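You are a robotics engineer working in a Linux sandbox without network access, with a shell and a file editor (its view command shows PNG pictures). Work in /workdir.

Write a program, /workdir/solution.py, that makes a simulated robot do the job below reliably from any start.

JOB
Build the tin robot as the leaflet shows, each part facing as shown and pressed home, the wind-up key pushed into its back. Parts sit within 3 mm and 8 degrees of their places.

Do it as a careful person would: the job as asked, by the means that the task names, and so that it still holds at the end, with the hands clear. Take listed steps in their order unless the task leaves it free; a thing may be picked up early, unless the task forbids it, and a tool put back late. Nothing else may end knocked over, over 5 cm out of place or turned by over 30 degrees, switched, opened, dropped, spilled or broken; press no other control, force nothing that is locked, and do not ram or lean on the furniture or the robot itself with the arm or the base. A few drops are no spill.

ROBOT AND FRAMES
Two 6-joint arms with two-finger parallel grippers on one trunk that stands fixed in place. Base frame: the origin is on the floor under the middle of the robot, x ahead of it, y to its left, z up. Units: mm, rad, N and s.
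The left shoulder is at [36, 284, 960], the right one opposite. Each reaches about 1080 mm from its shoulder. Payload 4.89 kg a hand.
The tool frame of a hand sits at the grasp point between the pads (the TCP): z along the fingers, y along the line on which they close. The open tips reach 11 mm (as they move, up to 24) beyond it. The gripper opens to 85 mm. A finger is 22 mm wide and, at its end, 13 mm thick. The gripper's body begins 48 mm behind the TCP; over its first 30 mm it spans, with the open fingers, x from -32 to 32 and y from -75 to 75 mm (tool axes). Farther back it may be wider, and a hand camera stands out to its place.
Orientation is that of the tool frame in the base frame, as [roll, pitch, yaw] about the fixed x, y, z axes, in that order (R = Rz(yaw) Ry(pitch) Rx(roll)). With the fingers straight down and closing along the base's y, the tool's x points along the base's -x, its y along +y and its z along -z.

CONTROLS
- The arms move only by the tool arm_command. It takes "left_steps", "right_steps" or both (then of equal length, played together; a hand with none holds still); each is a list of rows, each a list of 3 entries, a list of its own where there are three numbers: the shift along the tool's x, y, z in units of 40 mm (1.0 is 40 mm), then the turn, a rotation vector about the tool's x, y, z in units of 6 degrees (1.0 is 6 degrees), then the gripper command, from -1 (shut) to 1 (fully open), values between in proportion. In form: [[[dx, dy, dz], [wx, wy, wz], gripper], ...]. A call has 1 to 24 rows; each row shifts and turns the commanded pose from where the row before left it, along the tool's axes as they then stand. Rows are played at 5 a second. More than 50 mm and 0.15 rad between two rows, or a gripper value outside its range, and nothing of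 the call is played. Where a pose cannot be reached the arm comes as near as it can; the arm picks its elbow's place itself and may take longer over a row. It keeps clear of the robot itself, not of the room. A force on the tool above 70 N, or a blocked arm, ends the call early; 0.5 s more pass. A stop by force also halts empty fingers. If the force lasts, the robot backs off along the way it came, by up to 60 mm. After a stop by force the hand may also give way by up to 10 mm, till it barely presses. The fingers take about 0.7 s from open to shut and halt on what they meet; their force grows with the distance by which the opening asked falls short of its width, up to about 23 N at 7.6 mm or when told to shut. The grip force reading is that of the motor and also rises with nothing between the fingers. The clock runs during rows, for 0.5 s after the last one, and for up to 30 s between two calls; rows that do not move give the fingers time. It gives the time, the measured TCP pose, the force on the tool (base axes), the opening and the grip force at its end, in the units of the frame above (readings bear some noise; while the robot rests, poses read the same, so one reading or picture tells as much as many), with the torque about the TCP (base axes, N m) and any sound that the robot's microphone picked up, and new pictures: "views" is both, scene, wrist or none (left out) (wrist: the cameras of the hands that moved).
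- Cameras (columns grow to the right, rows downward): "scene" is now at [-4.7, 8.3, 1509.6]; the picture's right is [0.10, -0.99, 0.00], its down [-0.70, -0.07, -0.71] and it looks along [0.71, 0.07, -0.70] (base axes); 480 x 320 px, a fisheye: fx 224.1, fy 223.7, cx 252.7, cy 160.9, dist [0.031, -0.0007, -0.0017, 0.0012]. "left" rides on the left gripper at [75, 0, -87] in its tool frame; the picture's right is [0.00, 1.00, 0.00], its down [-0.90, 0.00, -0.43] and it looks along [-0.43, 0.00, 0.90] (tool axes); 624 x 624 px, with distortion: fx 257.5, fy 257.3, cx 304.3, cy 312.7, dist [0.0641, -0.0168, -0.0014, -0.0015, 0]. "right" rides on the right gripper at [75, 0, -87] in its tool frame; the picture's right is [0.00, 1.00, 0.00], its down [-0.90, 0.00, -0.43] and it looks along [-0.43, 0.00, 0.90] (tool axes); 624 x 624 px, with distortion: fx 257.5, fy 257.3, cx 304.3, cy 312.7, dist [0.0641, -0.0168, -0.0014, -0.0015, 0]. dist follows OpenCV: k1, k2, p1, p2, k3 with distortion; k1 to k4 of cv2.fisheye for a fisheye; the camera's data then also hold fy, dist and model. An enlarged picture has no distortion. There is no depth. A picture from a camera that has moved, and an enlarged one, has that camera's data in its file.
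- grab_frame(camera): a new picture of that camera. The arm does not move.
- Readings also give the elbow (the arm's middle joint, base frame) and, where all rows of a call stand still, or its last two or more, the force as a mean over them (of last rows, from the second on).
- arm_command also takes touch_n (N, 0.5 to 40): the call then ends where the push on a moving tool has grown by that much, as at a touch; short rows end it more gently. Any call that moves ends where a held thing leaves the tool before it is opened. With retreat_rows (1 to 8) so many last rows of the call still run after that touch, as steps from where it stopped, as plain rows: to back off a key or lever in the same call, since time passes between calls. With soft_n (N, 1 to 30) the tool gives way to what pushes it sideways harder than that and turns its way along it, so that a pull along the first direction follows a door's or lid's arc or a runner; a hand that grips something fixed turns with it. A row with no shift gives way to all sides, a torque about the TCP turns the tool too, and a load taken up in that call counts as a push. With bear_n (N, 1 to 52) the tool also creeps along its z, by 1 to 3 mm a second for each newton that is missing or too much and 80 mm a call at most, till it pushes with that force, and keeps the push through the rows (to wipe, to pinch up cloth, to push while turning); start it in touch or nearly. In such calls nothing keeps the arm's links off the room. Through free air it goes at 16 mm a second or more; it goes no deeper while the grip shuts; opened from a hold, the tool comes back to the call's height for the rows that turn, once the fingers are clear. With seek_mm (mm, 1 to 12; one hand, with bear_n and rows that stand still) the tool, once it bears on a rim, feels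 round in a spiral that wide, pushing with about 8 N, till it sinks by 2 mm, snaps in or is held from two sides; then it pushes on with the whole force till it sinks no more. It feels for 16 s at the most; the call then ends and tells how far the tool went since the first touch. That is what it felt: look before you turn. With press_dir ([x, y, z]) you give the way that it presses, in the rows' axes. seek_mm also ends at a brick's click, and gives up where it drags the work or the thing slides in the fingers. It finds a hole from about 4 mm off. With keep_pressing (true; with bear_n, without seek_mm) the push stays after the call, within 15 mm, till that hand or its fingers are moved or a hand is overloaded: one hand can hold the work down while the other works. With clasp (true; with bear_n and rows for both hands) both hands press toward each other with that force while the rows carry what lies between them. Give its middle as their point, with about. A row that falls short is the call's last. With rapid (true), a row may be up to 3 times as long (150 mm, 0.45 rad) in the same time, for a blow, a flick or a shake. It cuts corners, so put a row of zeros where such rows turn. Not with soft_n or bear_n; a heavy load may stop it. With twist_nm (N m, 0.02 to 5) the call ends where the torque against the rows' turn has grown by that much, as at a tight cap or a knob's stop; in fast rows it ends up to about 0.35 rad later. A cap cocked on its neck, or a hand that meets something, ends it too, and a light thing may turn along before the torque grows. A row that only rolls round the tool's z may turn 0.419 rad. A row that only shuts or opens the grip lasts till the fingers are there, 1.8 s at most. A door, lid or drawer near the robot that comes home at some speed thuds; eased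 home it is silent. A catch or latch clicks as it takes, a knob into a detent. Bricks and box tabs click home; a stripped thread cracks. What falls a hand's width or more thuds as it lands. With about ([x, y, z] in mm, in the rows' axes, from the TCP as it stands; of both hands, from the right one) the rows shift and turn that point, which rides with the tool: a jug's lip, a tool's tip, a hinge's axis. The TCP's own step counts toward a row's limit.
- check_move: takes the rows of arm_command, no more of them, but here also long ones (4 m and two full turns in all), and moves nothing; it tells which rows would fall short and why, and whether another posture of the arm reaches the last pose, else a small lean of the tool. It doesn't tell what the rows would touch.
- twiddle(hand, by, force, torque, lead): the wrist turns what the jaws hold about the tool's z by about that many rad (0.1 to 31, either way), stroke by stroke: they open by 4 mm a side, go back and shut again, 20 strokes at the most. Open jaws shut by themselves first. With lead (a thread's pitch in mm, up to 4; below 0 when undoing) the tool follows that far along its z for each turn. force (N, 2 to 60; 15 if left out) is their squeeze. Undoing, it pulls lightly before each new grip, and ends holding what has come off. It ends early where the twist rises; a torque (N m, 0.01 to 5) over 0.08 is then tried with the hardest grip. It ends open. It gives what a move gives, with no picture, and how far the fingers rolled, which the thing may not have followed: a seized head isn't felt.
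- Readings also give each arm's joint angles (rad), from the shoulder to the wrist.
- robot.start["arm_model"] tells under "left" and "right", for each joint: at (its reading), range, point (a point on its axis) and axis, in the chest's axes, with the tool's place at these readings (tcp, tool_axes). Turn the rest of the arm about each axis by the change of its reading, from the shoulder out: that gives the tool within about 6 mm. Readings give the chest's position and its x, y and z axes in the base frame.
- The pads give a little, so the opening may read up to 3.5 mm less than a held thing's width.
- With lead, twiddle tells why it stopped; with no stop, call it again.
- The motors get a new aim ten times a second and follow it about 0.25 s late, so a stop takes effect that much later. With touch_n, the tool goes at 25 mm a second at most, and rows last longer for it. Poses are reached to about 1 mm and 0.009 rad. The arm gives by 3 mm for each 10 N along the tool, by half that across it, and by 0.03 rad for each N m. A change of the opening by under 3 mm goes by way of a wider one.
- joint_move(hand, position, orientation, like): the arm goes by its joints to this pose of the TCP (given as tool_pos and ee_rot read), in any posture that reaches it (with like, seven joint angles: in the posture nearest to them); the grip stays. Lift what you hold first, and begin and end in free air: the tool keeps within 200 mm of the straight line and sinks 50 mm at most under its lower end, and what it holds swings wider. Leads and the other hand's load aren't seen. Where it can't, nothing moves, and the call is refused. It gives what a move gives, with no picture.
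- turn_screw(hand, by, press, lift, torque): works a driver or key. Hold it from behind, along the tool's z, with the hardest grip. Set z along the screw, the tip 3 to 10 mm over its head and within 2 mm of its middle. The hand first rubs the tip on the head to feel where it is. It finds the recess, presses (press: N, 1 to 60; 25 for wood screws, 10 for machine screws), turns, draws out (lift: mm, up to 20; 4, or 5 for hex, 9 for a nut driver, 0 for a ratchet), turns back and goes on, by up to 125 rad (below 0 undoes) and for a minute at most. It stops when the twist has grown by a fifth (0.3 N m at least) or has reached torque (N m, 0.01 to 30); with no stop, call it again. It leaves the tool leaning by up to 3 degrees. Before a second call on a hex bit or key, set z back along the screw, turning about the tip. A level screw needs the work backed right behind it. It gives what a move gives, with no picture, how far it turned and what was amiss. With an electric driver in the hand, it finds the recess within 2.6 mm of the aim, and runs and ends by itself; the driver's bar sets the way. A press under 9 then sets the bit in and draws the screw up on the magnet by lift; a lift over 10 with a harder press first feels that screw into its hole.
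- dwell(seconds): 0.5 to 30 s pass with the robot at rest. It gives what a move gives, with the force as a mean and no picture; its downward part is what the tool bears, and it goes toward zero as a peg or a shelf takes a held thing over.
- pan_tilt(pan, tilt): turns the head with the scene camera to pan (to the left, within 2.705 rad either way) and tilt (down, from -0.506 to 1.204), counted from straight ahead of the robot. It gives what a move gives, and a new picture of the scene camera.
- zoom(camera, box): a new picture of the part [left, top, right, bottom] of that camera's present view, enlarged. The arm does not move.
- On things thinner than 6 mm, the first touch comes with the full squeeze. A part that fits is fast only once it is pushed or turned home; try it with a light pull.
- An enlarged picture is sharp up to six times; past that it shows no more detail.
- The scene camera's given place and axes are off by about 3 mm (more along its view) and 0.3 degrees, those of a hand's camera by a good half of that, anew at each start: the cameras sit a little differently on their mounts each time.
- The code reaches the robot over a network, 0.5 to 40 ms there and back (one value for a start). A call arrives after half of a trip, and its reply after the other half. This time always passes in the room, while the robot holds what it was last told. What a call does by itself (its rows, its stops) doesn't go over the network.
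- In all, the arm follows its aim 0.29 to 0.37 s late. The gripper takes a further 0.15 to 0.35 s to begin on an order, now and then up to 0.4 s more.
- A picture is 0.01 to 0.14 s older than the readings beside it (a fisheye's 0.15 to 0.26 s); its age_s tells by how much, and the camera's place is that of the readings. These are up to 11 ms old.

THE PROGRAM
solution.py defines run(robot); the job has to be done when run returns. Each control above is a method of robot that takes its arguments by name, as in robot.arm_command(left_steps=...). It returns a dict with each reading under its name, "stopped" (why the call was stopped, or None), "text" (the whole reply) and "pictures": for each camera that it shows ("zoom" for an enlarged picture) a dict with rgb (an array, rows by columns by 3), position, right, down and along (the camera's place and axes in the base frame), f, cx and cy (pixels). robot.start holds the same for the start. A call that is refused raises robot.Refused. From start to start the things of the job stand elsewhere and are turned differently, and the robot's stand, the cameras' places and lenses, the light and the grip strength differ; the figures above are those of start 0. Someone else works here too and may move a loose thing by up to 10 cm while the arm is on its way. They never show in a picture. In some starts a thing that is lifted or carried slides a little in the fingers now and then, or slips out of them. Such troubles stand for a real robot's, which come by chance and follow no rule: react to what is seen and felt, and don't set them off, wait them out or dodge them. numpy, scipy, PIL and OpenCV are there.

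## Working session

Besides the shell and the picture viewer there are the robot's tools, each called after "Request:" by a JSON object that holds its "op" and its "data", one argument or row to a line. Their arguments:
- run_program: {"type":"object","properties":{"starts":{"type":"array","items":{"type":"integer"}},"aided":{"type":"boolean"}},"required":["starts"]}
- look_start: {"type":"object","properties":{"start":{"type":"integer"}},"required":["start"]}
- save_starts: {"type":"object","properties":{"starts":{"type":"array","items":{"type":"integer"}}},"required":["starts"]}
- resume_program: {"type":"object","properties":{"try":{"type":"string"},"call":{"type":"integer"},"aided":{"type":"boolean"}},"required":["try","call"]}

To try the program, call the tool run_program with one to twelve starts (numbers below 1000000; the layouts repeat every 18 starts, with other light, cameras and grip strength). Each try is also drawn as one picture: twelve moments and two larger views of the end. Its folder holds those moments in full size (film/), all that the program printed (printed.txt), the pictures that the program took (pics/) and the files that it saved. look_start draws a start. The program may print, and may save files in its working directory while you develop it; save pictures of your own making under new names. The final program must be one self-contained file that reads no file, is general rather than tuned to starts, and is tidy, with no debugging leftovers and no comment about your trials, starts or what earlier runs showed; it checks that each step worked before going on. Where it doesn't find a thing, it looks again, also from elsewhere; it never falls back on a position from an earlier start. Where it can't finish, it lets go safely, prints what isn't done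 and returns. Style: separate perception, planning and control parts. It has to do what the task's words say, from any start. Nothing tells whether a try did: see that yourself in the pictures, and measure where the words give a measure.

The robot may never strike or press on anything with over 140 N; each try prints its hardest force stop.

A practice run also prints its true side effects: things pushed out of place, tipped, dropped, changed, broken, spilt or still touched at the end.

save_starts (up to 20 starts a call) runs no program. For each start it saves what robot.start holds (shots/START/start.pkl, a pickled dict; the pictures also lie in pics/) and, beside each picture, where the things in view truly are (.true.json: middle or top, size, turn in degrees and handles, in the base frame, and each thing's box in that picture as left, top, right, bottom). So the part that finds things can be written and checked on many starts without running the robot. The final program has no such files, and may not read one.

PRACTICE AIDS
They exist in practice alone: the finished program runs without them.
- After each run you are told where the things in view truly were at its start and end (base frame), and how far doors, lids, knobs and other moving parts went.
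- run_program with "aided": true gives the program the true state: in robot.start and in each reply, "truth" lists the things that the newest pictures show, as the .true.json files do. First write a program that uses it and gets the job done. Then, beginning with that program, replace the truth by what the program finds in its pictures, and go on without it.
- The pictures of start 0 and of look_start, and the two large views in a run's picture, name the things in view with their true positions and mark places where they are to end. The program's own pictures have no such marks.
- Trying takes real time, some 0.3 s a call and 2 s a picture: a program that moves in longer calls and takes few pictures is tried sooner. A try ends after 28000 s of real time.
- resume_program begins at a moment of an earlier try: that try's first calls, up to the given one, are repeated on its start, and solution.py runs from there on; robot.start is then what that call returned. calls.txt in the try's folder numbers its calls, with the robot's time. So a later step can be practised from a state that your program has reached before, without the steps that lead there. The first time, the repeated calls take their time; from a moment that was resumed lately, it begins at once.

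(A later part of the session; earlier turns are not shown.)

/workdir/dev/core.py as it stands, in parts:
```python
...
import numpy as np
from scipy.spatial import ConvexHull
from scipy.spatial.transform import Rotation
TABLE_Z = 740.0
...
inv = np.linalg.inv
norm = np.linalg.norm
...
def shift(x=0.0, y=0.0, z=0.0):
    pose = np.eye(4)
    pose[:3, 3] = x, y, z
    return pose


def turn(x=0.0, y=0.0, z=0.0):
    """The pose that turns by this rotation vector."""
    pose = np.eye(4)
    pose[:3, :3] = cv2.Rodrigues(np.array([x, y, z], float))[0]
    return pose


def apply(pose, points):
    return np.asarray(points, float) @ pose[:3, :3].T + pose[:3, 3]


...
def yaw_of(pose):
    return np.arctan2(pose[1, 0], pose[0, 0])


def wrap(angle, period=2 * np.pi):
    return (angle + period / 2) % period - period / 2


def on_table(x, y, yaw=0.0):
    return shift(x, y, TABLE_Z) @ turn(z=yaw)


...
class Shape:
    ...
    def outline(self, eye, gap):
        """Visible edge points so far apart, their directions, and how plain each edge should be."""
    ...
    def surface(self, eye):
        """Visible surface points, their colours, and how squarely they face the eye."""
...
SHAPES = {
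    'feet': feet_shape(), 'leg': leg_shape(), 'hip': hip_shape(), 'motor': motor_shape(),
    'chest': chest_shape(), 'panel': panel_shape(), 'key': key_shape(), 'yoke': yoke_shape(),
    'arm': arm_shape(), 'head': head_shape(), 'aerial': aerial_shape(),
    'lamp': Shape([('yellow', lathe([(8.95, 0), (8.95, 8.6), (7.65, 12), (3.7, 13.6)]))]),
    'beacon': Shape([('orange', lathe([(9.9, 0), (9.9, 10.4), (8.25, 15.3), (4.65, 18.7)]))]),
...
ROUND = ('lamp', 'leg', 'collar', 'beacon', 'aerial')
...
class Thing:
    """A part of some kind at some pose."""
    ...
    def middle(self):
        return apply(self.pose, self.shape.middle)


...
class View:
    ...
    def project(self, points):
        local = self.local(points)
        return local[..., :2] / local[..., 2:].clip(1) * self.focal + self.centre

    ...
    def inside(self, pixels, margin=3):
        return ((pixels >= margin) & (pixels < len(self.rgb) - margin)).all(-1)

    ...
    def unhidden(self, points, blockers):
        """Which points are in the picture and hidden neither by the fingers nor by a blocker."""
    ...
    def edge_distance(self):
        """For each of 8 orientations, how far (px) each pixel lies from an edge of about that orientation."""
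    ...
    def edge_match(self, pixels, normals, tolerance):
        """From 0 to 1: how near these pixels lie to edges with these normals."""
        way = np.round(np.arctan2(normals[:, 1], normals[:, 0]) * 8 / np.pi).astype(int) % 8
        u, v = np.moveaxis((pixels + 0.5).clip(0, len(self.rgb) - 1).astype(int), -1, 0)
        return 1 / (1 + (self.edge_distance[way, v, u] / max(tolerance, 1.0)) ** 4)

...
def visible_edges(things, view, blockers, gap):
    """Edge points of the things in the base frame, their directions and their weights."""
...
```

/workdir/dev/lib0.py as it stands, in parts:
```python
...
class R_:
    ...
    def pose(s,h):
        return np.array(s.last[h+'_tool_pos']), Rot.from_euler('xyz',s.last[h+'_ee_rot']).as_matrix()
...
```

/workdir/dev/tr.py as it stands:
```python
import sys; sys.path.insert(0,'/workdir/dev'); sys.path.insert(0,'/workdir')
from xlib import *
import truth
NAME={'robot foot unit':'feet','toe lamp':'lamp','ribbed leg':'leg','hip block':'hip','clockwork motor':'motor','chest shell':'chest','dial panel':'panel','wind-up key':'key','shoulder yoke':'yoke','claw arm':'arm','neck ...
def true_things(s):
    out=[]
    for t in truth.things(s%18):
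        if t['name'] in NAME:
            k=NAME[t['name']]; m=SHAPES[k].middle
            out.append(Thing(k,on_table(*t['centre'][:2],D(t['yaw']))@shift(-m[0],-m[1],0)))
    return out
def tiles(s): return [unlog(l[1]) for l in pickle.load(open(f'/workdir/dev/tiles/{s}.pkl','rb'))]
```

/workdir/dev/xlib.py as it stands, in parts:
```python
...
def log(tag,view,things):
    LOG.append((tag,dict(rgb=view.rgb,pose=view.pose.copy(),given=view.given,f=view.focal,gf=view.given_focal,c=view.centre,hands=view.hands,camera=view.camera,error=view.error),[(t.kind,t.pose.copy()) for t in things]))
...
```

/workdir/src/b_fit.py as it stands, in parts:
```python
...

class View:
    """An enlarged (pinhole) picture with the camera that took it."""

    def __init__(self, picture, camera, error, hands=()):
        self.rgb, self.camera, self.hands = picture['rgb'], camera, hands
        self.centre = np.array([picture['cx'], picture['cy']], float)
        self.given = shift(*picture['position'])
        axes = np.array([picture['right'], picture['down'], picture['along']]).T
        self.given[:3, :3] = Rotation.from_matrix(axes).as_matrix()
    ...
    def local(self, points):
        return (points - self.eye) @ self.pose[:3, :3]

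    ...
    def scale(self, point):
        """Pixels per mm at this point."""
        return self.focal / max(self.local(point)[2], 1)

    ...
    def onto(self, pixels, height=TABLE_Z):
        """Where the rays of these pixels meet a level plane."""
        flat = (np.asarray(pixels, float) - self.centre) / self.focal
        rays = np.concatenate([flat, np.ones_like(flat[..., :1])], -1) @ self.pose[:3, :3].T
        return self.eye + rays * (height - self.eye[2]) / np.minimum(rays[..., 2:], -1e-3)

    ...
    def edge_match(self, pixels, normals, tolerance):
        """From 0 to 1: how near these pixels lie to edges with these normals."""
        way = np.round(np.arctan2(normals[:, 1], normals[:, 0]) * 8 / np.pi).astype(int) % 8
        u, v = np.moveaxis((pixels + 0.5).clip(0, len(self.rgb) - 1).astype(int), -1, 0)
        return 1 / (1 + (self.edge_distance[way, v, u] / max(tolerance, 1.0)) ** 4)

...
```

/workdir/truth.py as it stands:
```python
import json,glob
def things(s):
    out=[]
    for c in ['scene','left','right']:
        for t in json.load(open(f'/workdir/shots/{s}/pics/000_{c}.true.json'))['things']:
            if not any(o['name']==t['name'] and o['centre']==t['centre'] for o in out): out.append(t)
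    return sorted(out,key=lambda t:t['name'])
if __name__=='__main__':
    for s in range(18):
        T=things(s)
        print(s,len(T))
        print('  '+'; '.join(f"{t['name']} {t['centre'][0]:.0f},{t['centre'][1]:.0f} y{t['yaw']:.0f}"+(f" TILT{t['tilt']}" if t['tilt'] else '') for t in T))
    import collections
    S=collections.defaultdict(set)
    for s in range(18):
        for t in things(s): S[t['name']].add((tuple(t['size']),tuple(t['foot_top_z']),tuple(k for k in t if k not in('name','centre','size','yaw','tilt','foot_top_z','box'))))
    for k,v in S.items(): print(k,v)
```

```bash
cd /workdir; sed -i '1i import sys; sys.path.insert(0,"/workdir/dev")' /tmp/t.py; rm -f /tmp/ov.png; time python3 /tmp/t.py
```

```text
wood 19272 [-0.   -0.    0.01] [0.02 0.04 0.09]
steel 5104 [-0.03 -0.04 -0.26] [0.08 0.15 0.39]
green 3705 [-0.41  0.21 -0.53] [0.32 0.18 0.53]
red 5682 [ 0.65  0.13 -0.04] [0.42 0.31 0.33]
black 4990 [-0.09 -0.14 -0.84] [0.07 0.1  0.48]
yellow 5041 [ 0.2   0.9  -0.02] [0.09 0.9  0.25]
blue 1759 [-0.24 -0.34 -0.27] [0.29 0.21 0.44]
cream 3037 [-0.05 -0.07  0.15] [0.07 0.15 0.35]
brass 3713 [ 0.06  0.31 -0.11] [0.11 0.51 0.28]
orange 2307 [ 0.57  1.   -0.07] [0.2  0.83 0.29]
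real	0m47.766s
user	0m46.211s
sys	0m1.633s
```

View /tmp/ov.png

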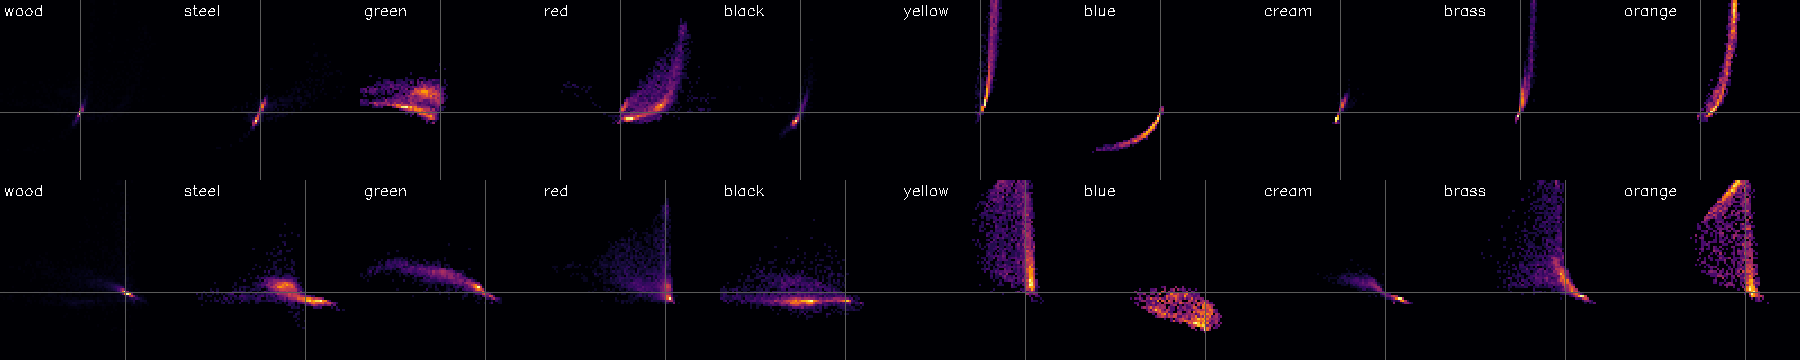

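```bash
cd /workdir; cat > /tmp/t2.py <<'E'
import sys; sys.path.insert(0,"/workdir/dev")
from tr import *
s=int(sys.argv[1]); V=tiles(s); idx=eval(sys.argv[2])
ims=[np.ascontiguousarray(V[i].rgb[::-1,::-1,::-1]) for i in idx]
rows=[np.hstack(ims[i:i+2]) for i in range(0,len(ims),2)]
cv2.imwrite('/tmp/ov2.png',np.vstack(rows))
E
python3 /tmp/t2.py 3 "[4,5,6,7]"
```

```text
(no output)
```

View /tmp/ov2.png

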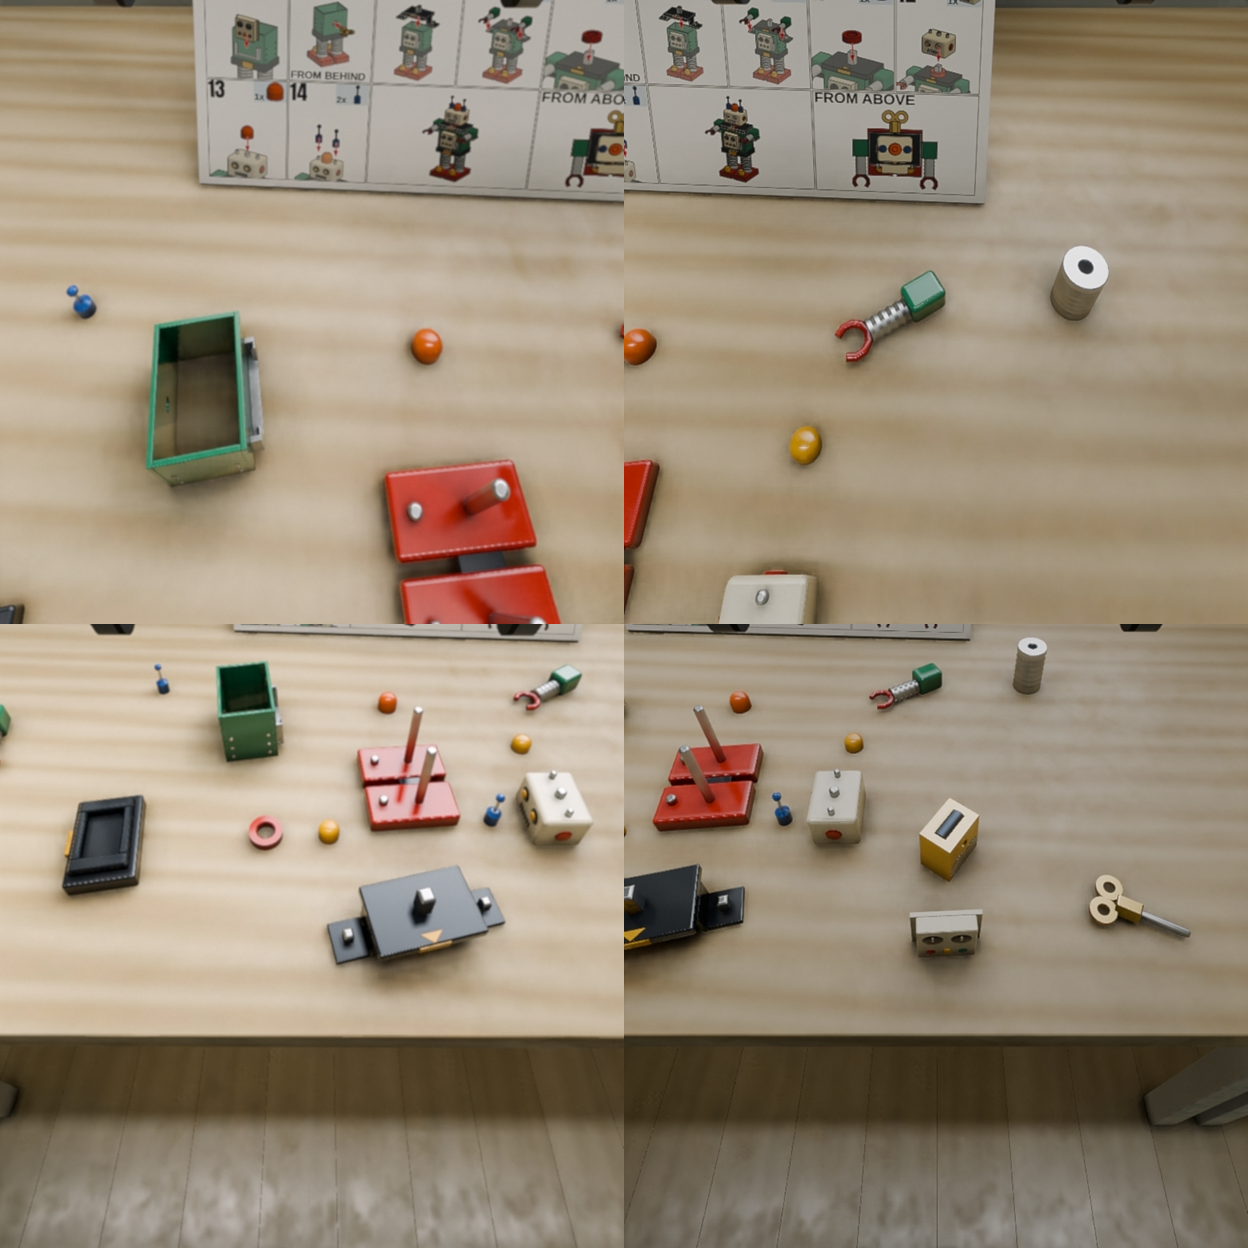

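```bash
cd /workdir; cat > /tmp/t3.py <<'E'
import sys; sys.path.insert(0,"/workdir/dev")
from tr import *
for v in tiles(3): print(v.eye, v.pose[:3,2], round(v.focal), v.onto(np.array([312,312])), v.scale(v.onto(np.array([312,312]))))
names=set()
for s in range(18):
    for t in truth.things(s):
        if t['name'] not in NAME: names.add(t['name'])
        if 'leaf' in t['name'] or 'instr' in t['name']: print(s,t)
print(names)
E
python3 /tmp/t3.py; cat truth.py
```

```text
[ 554.6  409.6 1115.1] [ 0.71  0.   -0.7 ] 507 [697.05 409.48 740.  ] 1.3908891198919757
[ 553.3 -409.1 1115.8] [ 0.71  0.   -0.7 ] 507 [ 696.04 -410.95  740.  ] 1.3882660445339685
[ 810.8  410.6 1117.7] [ 0.71 -0.   -0.7 ] 513 [956.81 409.63 740.  ] 1.3908243286840465
[ 812.1 -410.2 1116.2] [ 0.71  0.   -0.7 ] 510 [ 956.14 -410.92  740.  ] 1.391845059655644
[ 815.   138.2 1115.6] [ 0.71  0.   -0.7 ] 507 [957.15 140.37 740.  ] 1.389396968387906
[ 815.2 -140.3 1116. ] [ 0.71  0.   -0.7 ] 504 [ 956.62 -139.73  740.  ] 1.382635994741231
[ 554.3  139.7 1113.2] [ 0.71  0.   -0.7 ] 504 [697.54 140.42 740.  ] 1.38549332411036
[ 548.3 -143.3 1115.7] [ 0.71  0.   -0.7 ] 513 [ 696.14 -141.16  740.  ] 1.3912023317824065
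set()
import json,glob
def things(s):
    out=[]
    for c in ['scene','left','right']:
        for t in json.load(open(f'/workdir/shots/{s}/pics/000_{c}.true.json'))['things']:
            if not any(o['name']==t['name'] and o['centre']==t['centre'] for o in out): out.append(t)
    return sorted(out,key=lambda t:t['name'])
if __name__=='__main__':
    for s in range(18):
        T=things(s)
        print(s,len(T))
        print('  '+'; '.join(f"{t['name']} {t['centre'][0]:.0f},{t['centre'][1]:.0f} y{t['yaw']:.0f}"+(f" TILT{t['tilt']}" if t['tilt'] else '') for t in T))
    import collections
    S=collections.defaultdict(set)
    for s in range(18):
        for t in things(s): S[t['name']].add((tuple(t['size']),tuple(t['foot_top_z']),tuple(k for k in t if k not in('name','centre','size','yaw','tilt','foot_top_z','box'))))
    for k,v in S.items(): print(k,v)
```

```bash
cd /workdir; cat > src/c_find.py <<'E'


COLOURS = ('steel', 'cream', 'black', 'brass', 'yellow', 'orange', 'red', 'green', 'blue')
LEAFLET_SIZE, LEAFLET_LEAN = (420.0, 297.0), np.radians(29)


def ramp(value, low, high):
    return np.clip((value - low) / (high - low), 0, 1)


def pixel_grid(view, stride=1):
    steps = np.arange(0, len(view.rgb), stride)
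    return np.stack(np.meshgrid(steps, steps), -1)


def tints(view):
    """Each pixel against the table's wood: red over green, green over blue, and brightness (logarithms)."""
    ground = view.onto(pixel_grid(view, 6))
    table = (ground[..., 0] > 620) & (ground[..., 0] < 960) & (np.abs(ground[..., 1]) < 540)
    wood = np.median(view.smooth[::6, ::6][table | (table.mean() < 0.2)], axis=0)
    level = np.log((view.smooth + 0.06 * wood) / (1.06 * wood))
    return level[..., 0] - level[..., 1], level[..., 1] - level[..., 2], level.max(2)


@functools.lru_cache(maxsize=16)
def colour_maps(view):
    """For each of the COLOURS, how well (0 to 1) each pixel agrees with it."""
    warm, gold, light = tints(view)
    green = ramp(-warm, 0.1, 0.22) * ramp(gold, -0.14, -0.04)
    blue = ramp(-gold, 0.12, 0.26) * ramp(-warm, 0.04, 0.14)
    ruddy, golden = ramp(warm, 0.14, 0.32), ramp(gold, 0.12, 0.35)
    red = ruddy * ramp(warm - gold, -0.6, 0.0)
    orange = ramp(warm - 0.07 * gold, 0.16, 0.3) * golden
    grey = (1 - np.max([green, blue, ruddy, ramp(gold, 0.25, 0.5)], 0))
    unlike_wood = np.maximum(ramp(np.abs(light), 0.08, 0.25), ramp(-gold, 0.04, 0.1))
    pale = grey * (0.4 + 0.4 * unlike_wood) * ramp(light, -1.5, -0.8)
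    black = grey * np.maximum(ramp(-light, 0.2, 0.7), 0.7 * ramp(-gold, 0.08, 0.16))
    brass = (1 - orange) * (1 - green) * np.maximum(ramp(gold, 0.05, 0.25), 0.5 * grey * unlike_wood)
    return np.stack([pale, pale, black, brass, golden * (1 - orange) * (1 - green), orange, red, green, blue]).astype(np.float32)


@functools.lru_cache(maxsize=None)
def template(kind, azimuth, elevation):
    """A part seen from afar (angles in tens of degrees): edge points and directions, skin points and colours."""
    shape, a, e = SHAPES[kind], np.radians(10 * azimuth), np.radians(10 * elevation)
    eye = shape.middle + 400 * np.array([np.cos(a) * np.cos(e), np.sin(a) * np.cos(e), np.sin(e)])
    points, direction, weight = shape.outline(eye, 1.0)
    total = np.cumsum(weight)
    edge = np.searchsorted(total, (np.arange(48) + 0.5) * total[-1] / 48)
    skin, colour, facing = shape.surface(eye)
    total = np.cumsum(facing / np.sqrt([(colour == c).sum() for c in colour]))
    spot = np.searchsorted(total, (np.arange(24) + 0.5) * total[-1] / 24)
    return points[edge], direction[edge], skin[spot], np.array([COLOURS.index(c) for c in colour[spot]])


def likeness(thing, views, blockers=()):
    """How well the pictures confirm a thing's edges and colours, from 0 to 1."""
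    sums = np.zeros((2, 2))
    for view in views:
        if not view.inside(view.project(thing.middle)):
            continue
        scale = view.scale(thing.middle)
        points, direction, weight = visible_edges([thing], view, blockers, 1.5)
        sums[0] += scale * (view.edge_match(*view.normals(points, direction), 1.3 * scale) @ weight), scale * weight.sum()
        skin, colour, facing = thing.shape.surface(apply(inv(thing.pose), view.eye))
        skin = apply(thing.pose, skin)
        seen = view.unhidden(skin, [t for t in blockers if t is not thing])
        u, v = view.project(skin[seen]).round().astype(int).T
        weight = (facing / np.sqrt([(colour == c).sum() for c in colour]))[seen]
        sums[1] += colour_maps(view)[[COLOURS.index(c) for c in colour[seen]], v, u] @ weight, weight.sum()
    return float(np.sqrt(np.prod(sums[:, 0] / (sums[:, 1] + (5, 0.3)))))


def proposals(view, kinds, allowed, cell=50.0):
    """Upright parts that may stand in a view where allowed(points) holds, each with a rough score."""
    size, pad = len(view.rgb), 200
    near = 1 / (1 + (view.edge_distance / (2.2 * view.scale(view.onto((size / 2, size / 2))))) ** 4)
    maps = np.pad(np.concatenate([near, colour_maps(view)]), ((0, 0), (pad, pad), (pad, pad)), constant_values=0.25)
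    maps, span = (255 * maps).astype(np.uint8).ravel(), size + 2 * pad
    warm, gold, light = tints(view)
    busy = cv2.blur((view.edge_distance.min(0) < 1).astype(np.float32), (25, 25)) > 0.06
    busy |= (np.hypot(warm, gold) > 0.2) | (light < -0.5)
    spots = view.onto(pixel_grid(view, 4)[busy[::4, ::4]], TABLE_Z + 10)
    cells, counts = np.unique((spots[allowed(spots), :2] // cell), axis=0, return_counts=True)
    steps = np.arange(0, cell, 2.5)
    grid = np.stack(np.meshgrid(steps, steps, [TABLE_Z]), -1).reshape(-1, 3)
    for corner in cells[counts > 3] * cell:
        centre = np.r_[corner + cell / 2, TABLE_Z]
        ray = view.eye - centre
        azimuth, elevation = np.arctan2(ray[1], ray[0]), np.arcsin(ray[2] / norm(ray))
        for kind in kinds:
            shape = SHAPES[kind]
            places = grid + (*corner, shape.middle[2])
            pixels = view.project(places)
            fine = view.inside(pixels, 8) & allowed(places)
            if not fine.any():
                continue
            places, base = places[fine], (pixels[fine] + pad).round().astype(int) @ (1, span)
            best = (0.0, None)
            for yaw in [azimuth] if kind in ROUND else np.arange(0, 2 * np.pi, min(4.5 / shape.radius, 0.18)):
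                points, direction, skin, colour = template(kind, round(np.degrees(azimuth - yaw) / 10) % 36, round(np.degrees(elevation) / 10))
                pose = shift(*centre) @ turn(z=yaw) @ shift(*-shape.middle * (1, 1, 0))
                origin = view.project(apply(pose, shape.middle))
                tinted = (view.project(apply(pose, skin)) - origin).round().astype(int) @ (1, span) + (8 + colour) * span ** 2
                score = maps.take(base[:, None] + tinted, mode='clip').mean(1) / 255
                k = np.nonzero(score > 0.3)[0]
                if not len(k):
                    continue
                pixels, normals = view.normals(apply(pose, points), direction @ pose[:3, :3].T)
                way = np.round(np.arctan2(normals[:, 1], normals[:, 0]) * 8 / np.pi).astype(int) % 8
                edged = (pixels - origin).round().astype(int) @ (1, span) + way * span ** 2
                score = np.sqrt(score[k] * maps.take(base[k, None] + edged, mode='clip').mean(1) / 255)
                if score.max() > best[0]:
                    best = score.max(), shift(*(places[k[score.argmax()]] - centre) * (1, 1, 0)) @ pose
            if best[0] > 0.4:
                yield best[0], Thing(kind, best[1])
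E
cat > /tmp/t4.py <<'E'
import sys; sys.path.insert(0,"/workdir/dev")
from tr import *
for s in eval(sys.argv[1]):
    T=true_things(s); V=tiles(s); t0=time.process_time()
    allowed=lambda p:(p[:,0]>540)&(p[:,0]<1110)&(abs(p[:,1])<560)
    Pr=[p for v in V for p in proposals(v,list(SHAPES),allowed)]
    print(s,len(Pr),time.process_time()-t0)
    for t in T:
        mine=sorted([p for p in Pr if p[1].kind==t.kind],key=lambda p:-p[0])
        ok=[i for i,p in enumerate(mine) if norm(p[1].middle-t.middle)<8]
        bad=[p[0] for p in mine if all(norm(p[1].middle-u.middle)>8 for u in T if u.kind==t.kind)]
        print('  ',t.kind,len(mine),[(i,round(mine[i][0],2),0 if t.kind in ROUND else round(np.degrees(wrap(yaw_of(mine[i][1].pose)-yaw_of(t.pose))))) for i in ok[:3]],np.round(bad[:3],2))
E
cat src/[a-z]_*.py > dev/core.py; python3 /tmp/t4.py "[3,4]"
```

```text
3 1309 136.69931424400002
   aerial 19 [(0, np.float64(0.85), 0), (2, np.float64(0.83), 0), (4, np.float64(0.77), 0)] [0.83 0.79 0.5 ]
   chest 34 [(0, np.float64(0.85), 5), (1, np.float64(0.8), 5), (3, np.float64(0.79), -4)] [0.8  0.57 0.5 ]
   arm 73 [(2, np.float64(0.79), -1), (4, np.float64(0.78), 5), (6, np.float64(0.73), -1)] [0.51 0.51 0.51]
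   arm 73 [(0, np.float64(0.83), 3), (1, np.float64(0.8), -4), (3, np.float64(0.79), 3)] [0.51 0.51 0.51]
   motor 107 [(0, np.float64(0.73), -179), (1, np.float64(0.68), -179)] [0.64 0.63 0.63]
   panel 273 [(0, np.float64(0.77), 3), (15, np.float64(0.68), 3)] [0.76 0.74 0.74]
   hip 68 [(0, np.float64(0.83), 2), (2, np.float64(0.72), 8)] [0.73 0.71 0.66]
   collar 36 [(5, np.float64(0.66), 0), (15, np.float64(0.55), 0)] [0.81 0.76 0.76]
   leg 138 [(2, np.float64(0.74), 0), (6, np.float64(0.68), 0)] [0.69 0.68 0.66]
   leg 138 [(0, np.float64(0.76), 0), (1, np.float64(0.75), 0), (3, np.float64(0.74), 0)] [0.69 0.68 0.66]
   feet 18 [(0, np.float64(0.85), 3), (1, np.float64(0.7), 3), (3, np.float64(0.57), -9)] [0.7  0.54 0.53]
   head 171 [(0, np.float64(0.78), -5), (1, np.float64(0.75), -5), (2, np.float64(0.66), 2)] [0.65 0.65 0.64]
   yoke 55 [(0, np.float64(0.63), 0), (6, np.float64(0.53), -180), (9, np.float64(0.52), -7)] [0.55 0.55 0.54]
   lamp 39 [(0, np.float64(0.85), 0), (1, np.float64(0.85), 0), (3, np.float64(0.8), 0)] [0.75 0.7  0.66]
   lamp 39 [(2, np.float64(0.81), 0)] [0.75 0.7  0.66]
   key 262 [(0, np.float64(0.8), 0), (1, np.float64(0.71), 0)] [0.64 0.63 0.62]
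4 1407 123.03859559299997
   chest 32 [(0, np.float64(0.89), 0), (1, np.float64(0.82), -5), (6, np.float64(0.5), 171)] [0.58 0.56 0.56]
   arm 96 [(0, np.float64(0.88), 1), (1, np.float64(0.82), -5), (6, np.float64(0.74), -5)] [0.7  0.62 0.59]
   arm 96 [(2, np.float64(0.82), 4), (3, np.float64(0.8), -2), (4, np.float64(0.75), -2)] [0.7  0.62 0.59]
   motor 111 [(0, np.float64(0.82), -1), (1, np.float64(0.79), -1), (2, np.float64(0.71), -1)] [0.68 0.64 0.61]
   panel 272 [(0, np.float64(0.77), -1), (24, np.float64(0.68), -1), (215, np.float64(0.45), 7)] [0.74 0.73 0.73]
   beacon 21 [(0, np.float64(0.81), 0), (1, np.float64(0.8), 0), (2, np.float64(0.8), 0)] [0.74 0.74 0.6 ]
   hip 66 [(0, np.float64(0.94), 2), (2, np.float64(0.76), -3)] [0.76 0.75 0.68]
   collar 38 [(0, np.float64(0.82), 0), (3, np.float64(0.73), 0), (14, np.float64(0.58), 0)] [0.79 0.77 0.73]
   leg 176 [(1, np.float64(0.72), 0)] [0.67 0.66 0.66]
   leg 176 [(0, np.float64(0.79), 0)] [0.67 0.66 0.66]
   feet 16 [(0, np.float64(0.72), -2), (1, np.float64(0.71), -2), (2, np.float64(0.67), -2)] [0.65 0.59 0.57]
   head 210 [(0, np.float64(0.72), 0), (85, np.float64(0.5), -177)] [0.69 0.69 0.69]
   yoke 63 [(0, np.float64(0.79), 0), (3, np.float64(0.67), 180), (4, np.float64(0.64), 0)] [0.73 0.7  0.57]
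   lamp 42 [(0, np.float64(0.9), 0), (1, np.float64(0.88), 0), (4, np.float64(0.76), 0)] [0.7  0.68 0.67]
   lamp 42 [(2, np.float64(0.85), 0), (3, np.float64(0.85), 0), (31, np.float64(0.48), 0)] [0.7  0.68 0.67]
   key 258 [(0, np.float64(0.83), 2), (1, np.float64(0.72), 2), (35, np.float64(0.59), 2)] [0.68 0.67 0.66]
```

```bash
cd /workdir; cat > src/c_find.py <<'E'


COLOURS = ('steel', 'cream', 'black', 'brass', 'yellow', 'orange', 'red', 'green', 'blue')
LEAFLET_SIZE, LEAFLET_LEAN = (420.0, 297.0), np.radians(29)


def ramp(value, low, high):
    return np.clip((value - low) / (high - low), 0, 1)


def pixel_grid(view, stride=1):
    steps = np.arange(0, len(view.rgb), stride)
    return np.stack(np.meshgrid(steps, steps), -1)


@functools.lru_cache(maxsize=12)
def tints(view):
    """Each pixel against the table's wood: red over green, green over blue, and brightness (logarithms)."""
    ground = view.onto(pixel_grid(view, 6))
    table = (ground[..., 0] > 620) & (ground[..., 0] < 960) & (np.abs(ground[..., 1]) < 540)
    wood = np.median(view.smooth[::6, ::6][table | (table.mean() < 0.2)], axis=0)
    level = np.log((view.smooth + 0.06 * wood) / (1.06 * wood))
    return level[..., 0] - level[..., 1], level[..., 1] - level[..., 2], level.max(2)


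@functools.lru_cache(maxsize=12)
def colour_maps(view):
    """For each of the COLOURS, how well (0 to 255) each pixel agrees with it."""
    warm, gold, light = tints(view)
    green = ramp(-warm, 0.1, 0.22) * ramp(gold, -0.14, -0.04)
    blue = ramp(-gold, 0.12, 0.26) * ramp(-warm, 0.04, 0.14)
    ruddy, golden = ramp(warm, 0.14, 0.32), ramp(gold, 0.12, 0.35)
    red = ruddy * ramp(warm - gold, -0.6, 0.0)
    orange = ramp(warm - 0.07 * gold, 0.16, 0.3) * golden
    grey = (1 - np.max([green, blue, ruddy, ramp(gold, 0.25, 0.5)], 0))
    unlike_wood = np.maximum(ramp(np.abs(light), 0.08, 0.25), ramp(-gold, 0.04, 0.1))
    pale = grey * (0.4 + 0.4 * unlike_wood) * ramp(light, -1.5, -0.8)
    black = grey * np.maximum(ramp(-light, 0.2, 0.7), 0.7 * ramp(-gold, 0.08, 0.16))
    brass = (1 - orange) * (1 - green) * np.maximum(ramp(gold, 0.05, 0.25), 0.5 * grey * unlike_wood)
    yellow = golden * (1 - orange) * (1 - green)
    return (255 * np.stack([pale, pale, black, brass, yellow, orange, red, green, blue])).astype(np.uint8)


def skin_samples(shape, eye):
    """Visible skin points, their colour numbers, and weights that let small patches count too."""
    skin, colour, facing = shape.surface(eye)
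    names, which, counts = np.unique(colour, return_inverse=True, return_counts=True)
    return skin, np.array([COLOURS.index(name) for name in names], int)[which], facing / np.sqrt(counts[which])


@functools.lru_cache(maxsize=None)
def templates(kind, elevation):
    """An upright part at many yaws, seen from +x: yaws, edge points and directions, skin points and colours."""
    def spread(weight, count):
        return np.searchsorted(np.cumsum(weight), (np.arange(count) + 0.5) * weight.sum() / count)

    @functools.lru_cache(maxsize=None)
    def aspect(sector):
        eye = shape.middle + apply(turn(z=-sector * np.pi / 10) @ turn(y=-elevation), (400, 0, 0))
        points, direction, weight = shape.outline(eye, 1.5)
        skin, colour, share = skin_samples(shape, eye)
        edge, spot = spread(weight, 48), spread(share, 20)
        return points[edge] - shape.middle, direction[edge], skin[spot] - shape.middle, colour[spot]

    shape, rows = SHAPES[kind], []
    for yaw in [0.0] if kind in ROUND else np.arange(0, 2 * np.pi, min(5 / shape.radius, 0.2)):
        *vectors, colour = aspect(round(yaw * 10 / np.pi) % 20)
        rows.append((yaw, *(apply(turn(z=yaw), v) for v in vectors), colour))
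    return [np.array(column) for column in zip(*rows)]


def proposals(view, kinds, allowed, cell=48.0):
    """Upright parts that may stand in a view where allowed(points) holds, each with a rough score."""
    def lookup(offsets, layer):
        return offsets.round().astype(np.int32) @ np.int32((1, span)) + np.int32(layer * span ** 2)

    size, pad = len(view.rgb), 200
    span = size + 2 * pad
    scale = view.focal / view.local(view.onto(pixel_grid(view)))[..., 2].astype(np.float32)
    near = (255 / (1 + (view.edge_distance / (2.2 * scale)) ** 4)).astype(np.uint8)
    maps = np.pad(np.concatenate([near, colour_maps(view)]), ((0, 0), (pad, pad), (pad, pad)), constant_values=64).ravel()
    warm, gold, light = tints(view)
    busy = cv2.blur((view.edge_distance.min(0) < 1).astype(np.float32), (25, 25)) > 0.06
    busy |= (np.hypot(warm, gold) > 0.2) | (light < -0.5)
    spots = view.onto(pixel_grid(view, 4)[busy[::4, ::4]], TABLE_Z + 10)
    cells, counts = np.unique(spots[allowed(spots), :2] // cell, axis=0, return_counts=True)
    steps = np.arange(0, cell, 3.0) - cell / 2
    grid = np.stack(np.meshgrid(steps, steps, [0]), -1).reshape(-1, 3)
    for (x, y), kind in itertools.product((cells[counts > 3] + 0.5) * cell, kinds):
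        centre = np.array([x, y, TABLE_Z + SHAPES[kind].middle[2]])
        places = centre + grid
        places = places[view.inside(view.project(places), 8) & allowed(places)]
        if not len(places):
            continue
        ray = view.eye - centre
        azimuth = np.arctan2(ray[1], ray[0])
        yaws, points, direction, skin, colour = templates(kind, 0.35 * round(np.arcsin(ray[2] / norm(ray)) / 0.35))
        pose, origin = shift(*centre) @ turn(z=azimuth), view.project(centre)
        base = lookup(view.project(places) + pad, 0)
        tinted = lookup(view.project(apply(pose, skin)) - origin, 8 + colour)
        if maps.take(base[::3, None, None] + tinted[::3], mode='clip').mean(2).max() < 90:
            continue
        pixels, normals = view.normals(apply(pose, points).reshape(-1, 3), direction.reshape(-1, 3) @ pose[:3, :3].T)
        edged = lookup(pixels - origin, orientation(normals)).reshape(len(yaws), -1)
        rough = maps.take(base[:, None, None] + edged[:, ::4], mode='clip').sum(2, dtype=np.int16)
        i, j = np.unravel_index(np.argsort(rough, axis=None)[-250:], rough.shape)
        score = np.sqrt(np.prod([maps.take(base[i, None] + t[j], mode='clip').mean(1) for t in (edged, tinted)], 0)) / 255
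        k = score.argmax()
        if score[k] > 0.42:
            yield score[k], Thing(kind, shift(*places[i[k]]) @ turn(z=azimuth + yaws[j[k]]) @ shift(*-SHAPES[kind].middle))


def likeness(thing, views, blockers=()):
    """How well the pictures confirm a thing's edges and colours, from 0 to 1."""
    sums = np.zeros((2, 2))
    for view in views:
        if view.inside(view.project(thing.middle)):
            scale = view.scale(thing.middle)
            points, direction, weight = visible_edges([thing], view, blockers, 1.5)
            sums[0] += scale * view.edge_match(*view.normals(points, direction), 1.5 * scale) @ weight, scale * weight.sum()
            skin, colour, weight = skin_samples(thing.shape, apply(inv(thing.pose), view.eye))
            skin = apply(thing.pose, skin)
            seen = view.unhidden(skin, [t for t in blockers if t is not thing])
            u, v = view.project(skin[seen]).round().astype(int).T
            sums[1] += colour_maps(view)[colour[seen], v, u] / 255 @ weight[seen], weight[seen].sum()
    return float(np.sqrt(np.prod(sums[:, 0] / (sums[:, 1] + (5, 0.3)))))
E
python3 - <<'E'
import re
p='/workdir/src/b_fit.py'; s=open(p).read()
s=s.replace('''        way = np.round(np.arctan2(normals[:, 1], normals[:, 0]) * 8 / np.pi).astype(int) % 8
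''','').replace("self.edge_distance[way, v, u]","self.edge_distance[orientation(normals), v, u]")
s=s.replace('''class View:''','''def orientation(normals):
    """Which of 8 orientations each edge has."""
    return np.round(np.arctan2(normals[:, 1], normals[:, 0]) * 8 / np.pi).astype(int) % 8


class View:''')
open(p,'w').write(s)
E
sed -i 's/round(mine\[i\]\[0\],2)/round(float(mine[i][0]),2)/' /tmp/t4.py
cat src/[a-z]_*.py > dev/core.py; python3 -m cProfile -o /tmp/prof /tmp/t4.py "[3,4]"; python3 -c "
import pstats;pstats.Stats('/tmp/prof').sort_stats('tottime').print_stats(10)" | tail -16
```

```text
3 914 23.390551443
   aerial 12 [(0, 0.82, 0), (2, 0.79, 0), (4, 0.71, 0)] [0.8  0.77 0.46]
   chest 14 [(0, 0.85, 2), (1, 0.76, 1), (3, 0.64, -172)] [0.66 0.59 0.5 ]
   arm 27 [(0, 0.84, 3), (1, 0.75, 2)] [0.49 0.48 0.48]
   arm 27 [(2, 0.74, -7), (3, 0.73, -5), (4, 0.66, -2)] [0.49 0.48 0.48]
   motor 83 [(0, 0.7, -179), (62, 0.44, -178)] [0.61 0.6  0.59]
   panel 211 [(0, 0.76, 2), (14, 0.65, 3)] [0.7 0.7 0.7]
   hip 45 [(0, 0.76, -2), (2, 0.7, -1), (3, 0.68, -2)] [0.74 0.64 0.58]
   collar 23 [(6, 0.66, 0), (12, 0.56, 0)] [0.75 0.73 0.7 ]
   leg 119 [(1, 0.69, 0), (49, 0.5, 0)] [0.65 0.63 0.63]
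   leg 119 [(0, 0.73, 0), (2, 0.69, 0), (3, 0.68, 0)] [0.65 0.63 0.63]
   feet 14 [(0, 0.82, -1), (1, 0.67, -90), (4, 0.54, 3)] [0.61 0.57 0.53]
   head 107 [(0, 0.82, -1), (1, 0.77, -4)] [0.66 0.62 0.61]
   yoke 24 [(0, 0.61, 2), (1, 0.52, -2)] [0.51 0.49 0.49]
   lamp 42 [(0, 0.91, 0), (1, 0.86, 0), (3, 0.74, 0)] [0.71 0.66 0.63]
   lamp 42 [(2, 0.82, 0)] [0.71 0.66 0.63]
   key 181 [(0, 0.8, -1), (1, 0.7, -6), (2, 0.68, -4)] [0.62 0.6  0.6 ]
4 1044 15.678437215000002
   chest 13 [(0, 0.75, -2), (3, 0.71, -3), (4, 0.56, 179)] [0.73 0.73 0.52]
   arm 55 [(1, 0.86, 4), (2, 0.81, 3), (3, 0.8, -3)] [0.52 0.52 0.52]
   arm 55 [(0, 0.87, -4), (4, 0.74, -2), (5, 0.72, 12)] [0.52 0.52 0.52]
   motor 86 [(0, 0.79, 179), (1, 0.77, 5), (2, 0.69, -4)] [0.63 0.61 0.6 ]
   panel 255 [(0, 0.77, -2), (190, 0.47, -170)] [0.71 0.7  0.68]
   beacon 13 [(0, 0.85, 0), (1, 0.83, 0), (2, 0.81, 0)] [0.73 0.62 0.52]
   hip 33 [(0, 0.92, 1), (1, 0.81, -1)] [0.71 0.68 0.63]
   collar 26 [(0, 0.83, 0), (6, 0.67, 0), (14, 0.54, 0)] [0.74 0.72 0.69]
   leg 141 [(1, 0.74, 0)] [0.64 0.63 0.62]
   leg 141 [(0, 0.77, 0)] [0.64 0.63 0.62]
   feet 11 [(0, 0.64, 1), (1, 0.63, -2), (2, 0.63, -176)] [0.54 0.54 0.53]
   head 140 [(1, 0.65, 1), (30, 0.54, -12), (120, 0.44, 7)] [0.68 0.62 0.61]
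   yoke 34 [(0, 0.76, 179), (1, 0.73, 1), (3, 0.64, -2)] [0.72 0.56 0.55]
   lamp 35 [(0, 0.91, 0), (4, 0.8, 0)] [0.8  0.67 0.66]
   lamp 35 [(1, 0.9, 0), (2, 0.81, 0)] [0.8  0.67 0.66]
   key 200 [(0, 0.76, -3), (1, 0.66, 5)] [0.65 0.63 0.62]
   Ordered by: internal time
   List reduced from 2308 to 10 due to restriction <10>

   ncalls  tottime  percall  cumtime  percall filename:lineno(function)
     1974    5.984    0.003   40.441    0.020 /workdir/dev/core.py:605(proposals)
   126487    5.416    0.000    5.416    0.000 {method 'reduce' of 'numpy.ufunc' objects}
    29969    4.592    0.000    4.592    0.000 {method 'take' of 'numpy.ndarray' objects}
     1791    2.962    0.002    5.097    0.003 /workdir/dev/core.py:124(hides)
     6476    2.834    0.000    2.834    0.000 {method 'argsort' of 'numpy.ndarray' objects}
    61720    2.340    0.000    4.604    0.000 /workdir/dev/core.py:358(project)
    61736    1.470    0.000    1.470    0.000 /workdir/dev/core.py:355(local)
    35159    1.354    0.000    1.378    0.000 /workdir/dev/core.py:36(apply)
    30479    0.992    0.000    1.253    0.000 /workdir/dev/core.py:607(lookup)
```

```bash
cd /workdir; cat >> src/c_find.py <<'E'


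def crosswise_line(views, ahead, length, evidence):
    """The stretch of this length on the table, running left to right, that has most evidence: its pose and score."""
    x, yaw, y = np.meshgrid(np.arange(*ahead, 2.0), np.arange(-0.25, 0.25, 0.008), np.arange(-560, 561, 14.0), indexing='ij')
    points = np.stack([x - y * np.tan(yaw), y, np.full_like(x, TABLE_Z)], -1)
    score = np.zeros(x.shape)
    for view in views:
        seen = view.inside(view.project(points), 25)
        at = points[seen]
        edge = view.edge_match(*view.normals(at, np.array([0, 1.0, 0])), 3.0)
        before, behind = (view.project(at + step).round().astype(int).clip(0, len(view.rgb) - 1).T[::-1]
                          for step in ((-7, 0, 0), (6, 0, 0)))
        change = [tint[tuple(behind)] - tint[tuple(before)] for tint in tints(view)]
        score[seen] = np.maximum(score[seen], edge * evidence(*change))
    score = uniform_filter1d(score, round(length / 14), mode='constant')
    best = np.unravel_index(score.argmax(), score.shape)
    return on_table(*points[best][:2], yaw[best]), score[best]


def find_leaflet(views):
    """The foot of the leaflet, where wood gives way to paler paper."""
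    return crosswise_line(views, (850, 1200), LEAFLET_SIZE[0], lambda warm, gold, light: ramp(-gold, 0.02, 0.12))


def find_table_edge(views):
    """The table's front edge, where the dark below gives way to wood."""
    return crosswise_line(views, (440, 720), 900, lambda warm, gold, light: ramp(light, -0.1, 0.3))
E
sed -i 's/^from scipy.spatial import ConvexHull/from scipy.ndimage import uniform_filter1d\n&/' src/a_shapes.py
cat src/[a-z]_*.py > dev/core.py
cat > /tmp/t5.py <<'E'
import sys; sys.path.insert(0,"/workdir/dev")
from tr import *
ims=[]
for s in range(18):
    V=tiles(s); t0=time.process_time()
    L,a=find_leaflet(V); E,b=find_table_edge(V)
    T=true_things(s); 
    print(s,L[:2,3],round(np.degrees(yaw_of(L)),1),round(a,2),'|',E[:2,3],round(np.degrees(yaw_of(E)),1),round(b,2),round(time.process_time()-t0,1),
      'part gap to edge',round(min(apply(inv(E)@t.pose,t.shape.points)[:,0].min() for t in T)),'to leaflet',round(min([-apply(inv(L)@t.pose,t.shape.points)[:,0].max() for t in T if abs(t.middle[1]-L[1,3])<230])))
    u,w=np.meshgrid(np.arange(-230,230,1.6),np.arange(200,-20,-1.6))
    pts=apply(L,np.stack([w*np.sin(LEAFLET_LEAN),-u,w*np.cos(LEAFLET_LEAN)],-1))
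    im=np.zeros(u.shape+(3,),np.uint8)
    for v in V[2:6]:
        px=v.project(pts).astype(np.float32); m=v.inside(px); im[m]=cv2.remap(v.rgb,px,None,1)[m]
    ims.append(im[...,::-1])
cv2.imwrite('/tmp/ov.png',np.vstack([np.hstack(ims[i:i+5]+[ims[0]*0]*(5-len(ims[i:i+5]))) for i in range(0,18,5)]))
E
python3 /tmp/t5.py
```

```text
0 [1028.    0.] -3.8 1.0 | [634.11  56.  ] -0.1 0.99 8.6 part gap to edge 16 to leaflet 51
1 [983.09 -14.  ] 4.5 1.0 | [672.84  84.  ] -0.6 0.15 8.3 part gap to edge -105 to leaflet 41
2 [1086.24 -140.  ] -5.6 1.0 | [633.8 -98. ] -0.1 0.94 7.7 part gap to edge 23 to leaflet 81
3 [1056.1   42. ] -2.9 0.89 | [634.22 112.  ] -0.1 0.98 7.5 part gap to edge 38 to leaflet 68
4 [1023.19  -28.  ] -9.7 0.97 | [ 582.67 -112.  ] 0.3 0.94 7.9 part gap to edge 8 to leaflet 78
5 [1022.98  -14.  ] 4.0 1.0 | [584.42 -70.  ] 0.3 0.87 8.9 part gap to edge 40 to leaflet 151
6 [961.08  42.  ] 1.3 1.0 | [586.25 126.  ] -0.1 0.75 7.6 part gap to edge 21 to leaflet 45
7 [1001.42  -70.  ] -7.0 0.99 | [587.65 112.  ] -13.9 0.1 7.6 part gap to edge -58 to leaflet 47
8 [1037.62  -42.  ] 4.9 1.0 | [583.86 -70.  ] -0.1 0.87 7.9 part gap to edge 16 to leaflet 62
9 [1025.17  140.  ] -7.0 1.0 | [584.11  56.  ] -0.1 0.96 7.8 part gap to edge 12 to leaflet 30
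10 [1026.24  -98.  ] -1.0 1.0 | [586.22 112.  ] -0.1 0.87 7.8 part gap to edge 29 to leaflet 34
11 [1068.47   42.  ] -6.1 1.0 | [633.75  42.  ] 0.3 0.78 7.3 part gap to edge 32 to leaflet 75
12 [1033.15  -70.  ] 9.1 1.0 | [584.25 126.  ] -0.1 0.86 6.1 part gap to edge 63 to leaflet 74
13 [1026.84   70.  ] 5.8 0.97 | [ 585.78 -112.  ] -0.1 0.83 7.6 part gap to edge 28 to leaflet 44
14 [1011.24  126.  ] 0.3 1.0 | [584.43 112.  ] 0.8 0.7 7.8 part gap to edge 33 to leaflet 94
15 [963.69  14.  ] 1.3 1.0 | [ 712.37 -112.  ] 6.3 0.12 6.8 part gap to edge -152 to leaflet 34
16 [1045.95  -98.  ] -4.7 0.94 | [583.58  70.  ] 0.3 0.78 7.6 part gap to edge 19 to leaflet 48
17 [1040.04   28.  ] 4.0 0.99 | [583.94 -28.  ] -0.1 0.9 7.9 part gap to edge 49 to leaflet 134
```

View /tmp/ov.png

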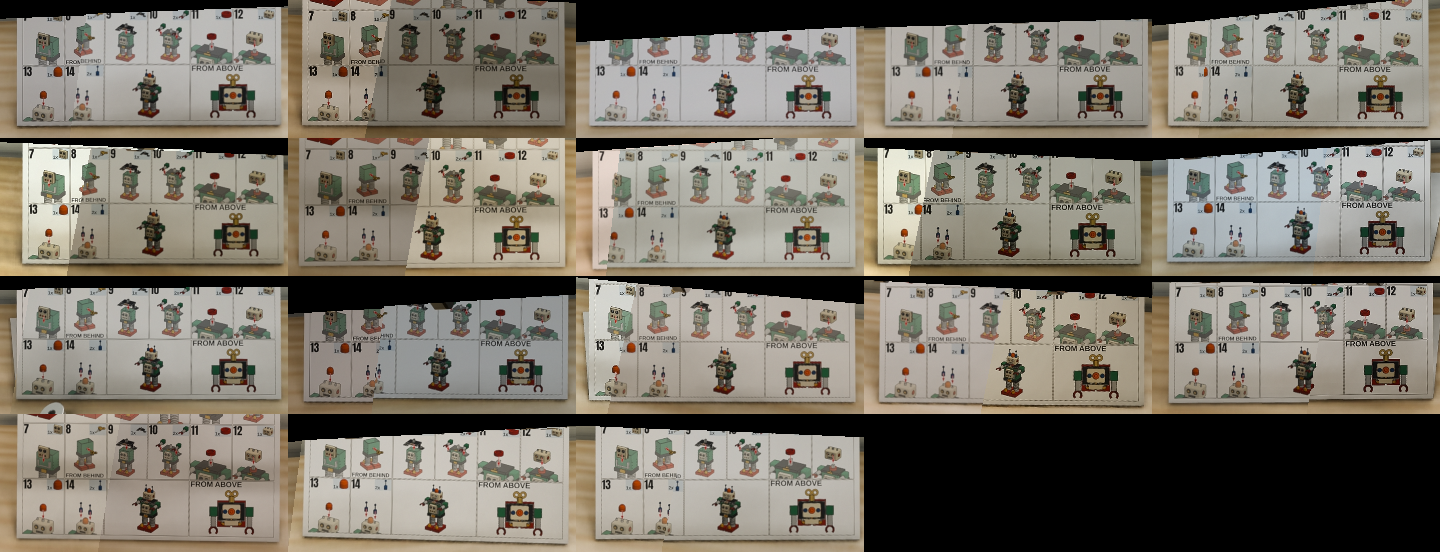

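```bash
cd /workdir; cat > /tmp/t2.py <<'E'
import sys; sys.path.insert(0,"/workdir/dev")
from tr import *
ims=[]
for s in (1,7,15):
    V=tiles(s)
    ims.append(np.hstack([cv2.resize(np.ascontiguousarray(V[i].rgb[::-1,::-1,::-1]),(312,312)) for i in (0,6,7,1)]))
    print(V[0].onto(np.array([[312,0],[312,25]])))
cv2.imwrite('/tmp/ov2.png',np.vstack(ims))
E
python3 /tmp/t2.py
```

```text
[[543.05 409.19 740.  ]
 [551.89 409.17 740.  ]]
[[543.18 409.56 740.  ]
 [552.   409.53 740.  ]]
[[543.66 411.38 740.  ]
 [552.48 411.34 740.  ]]
```

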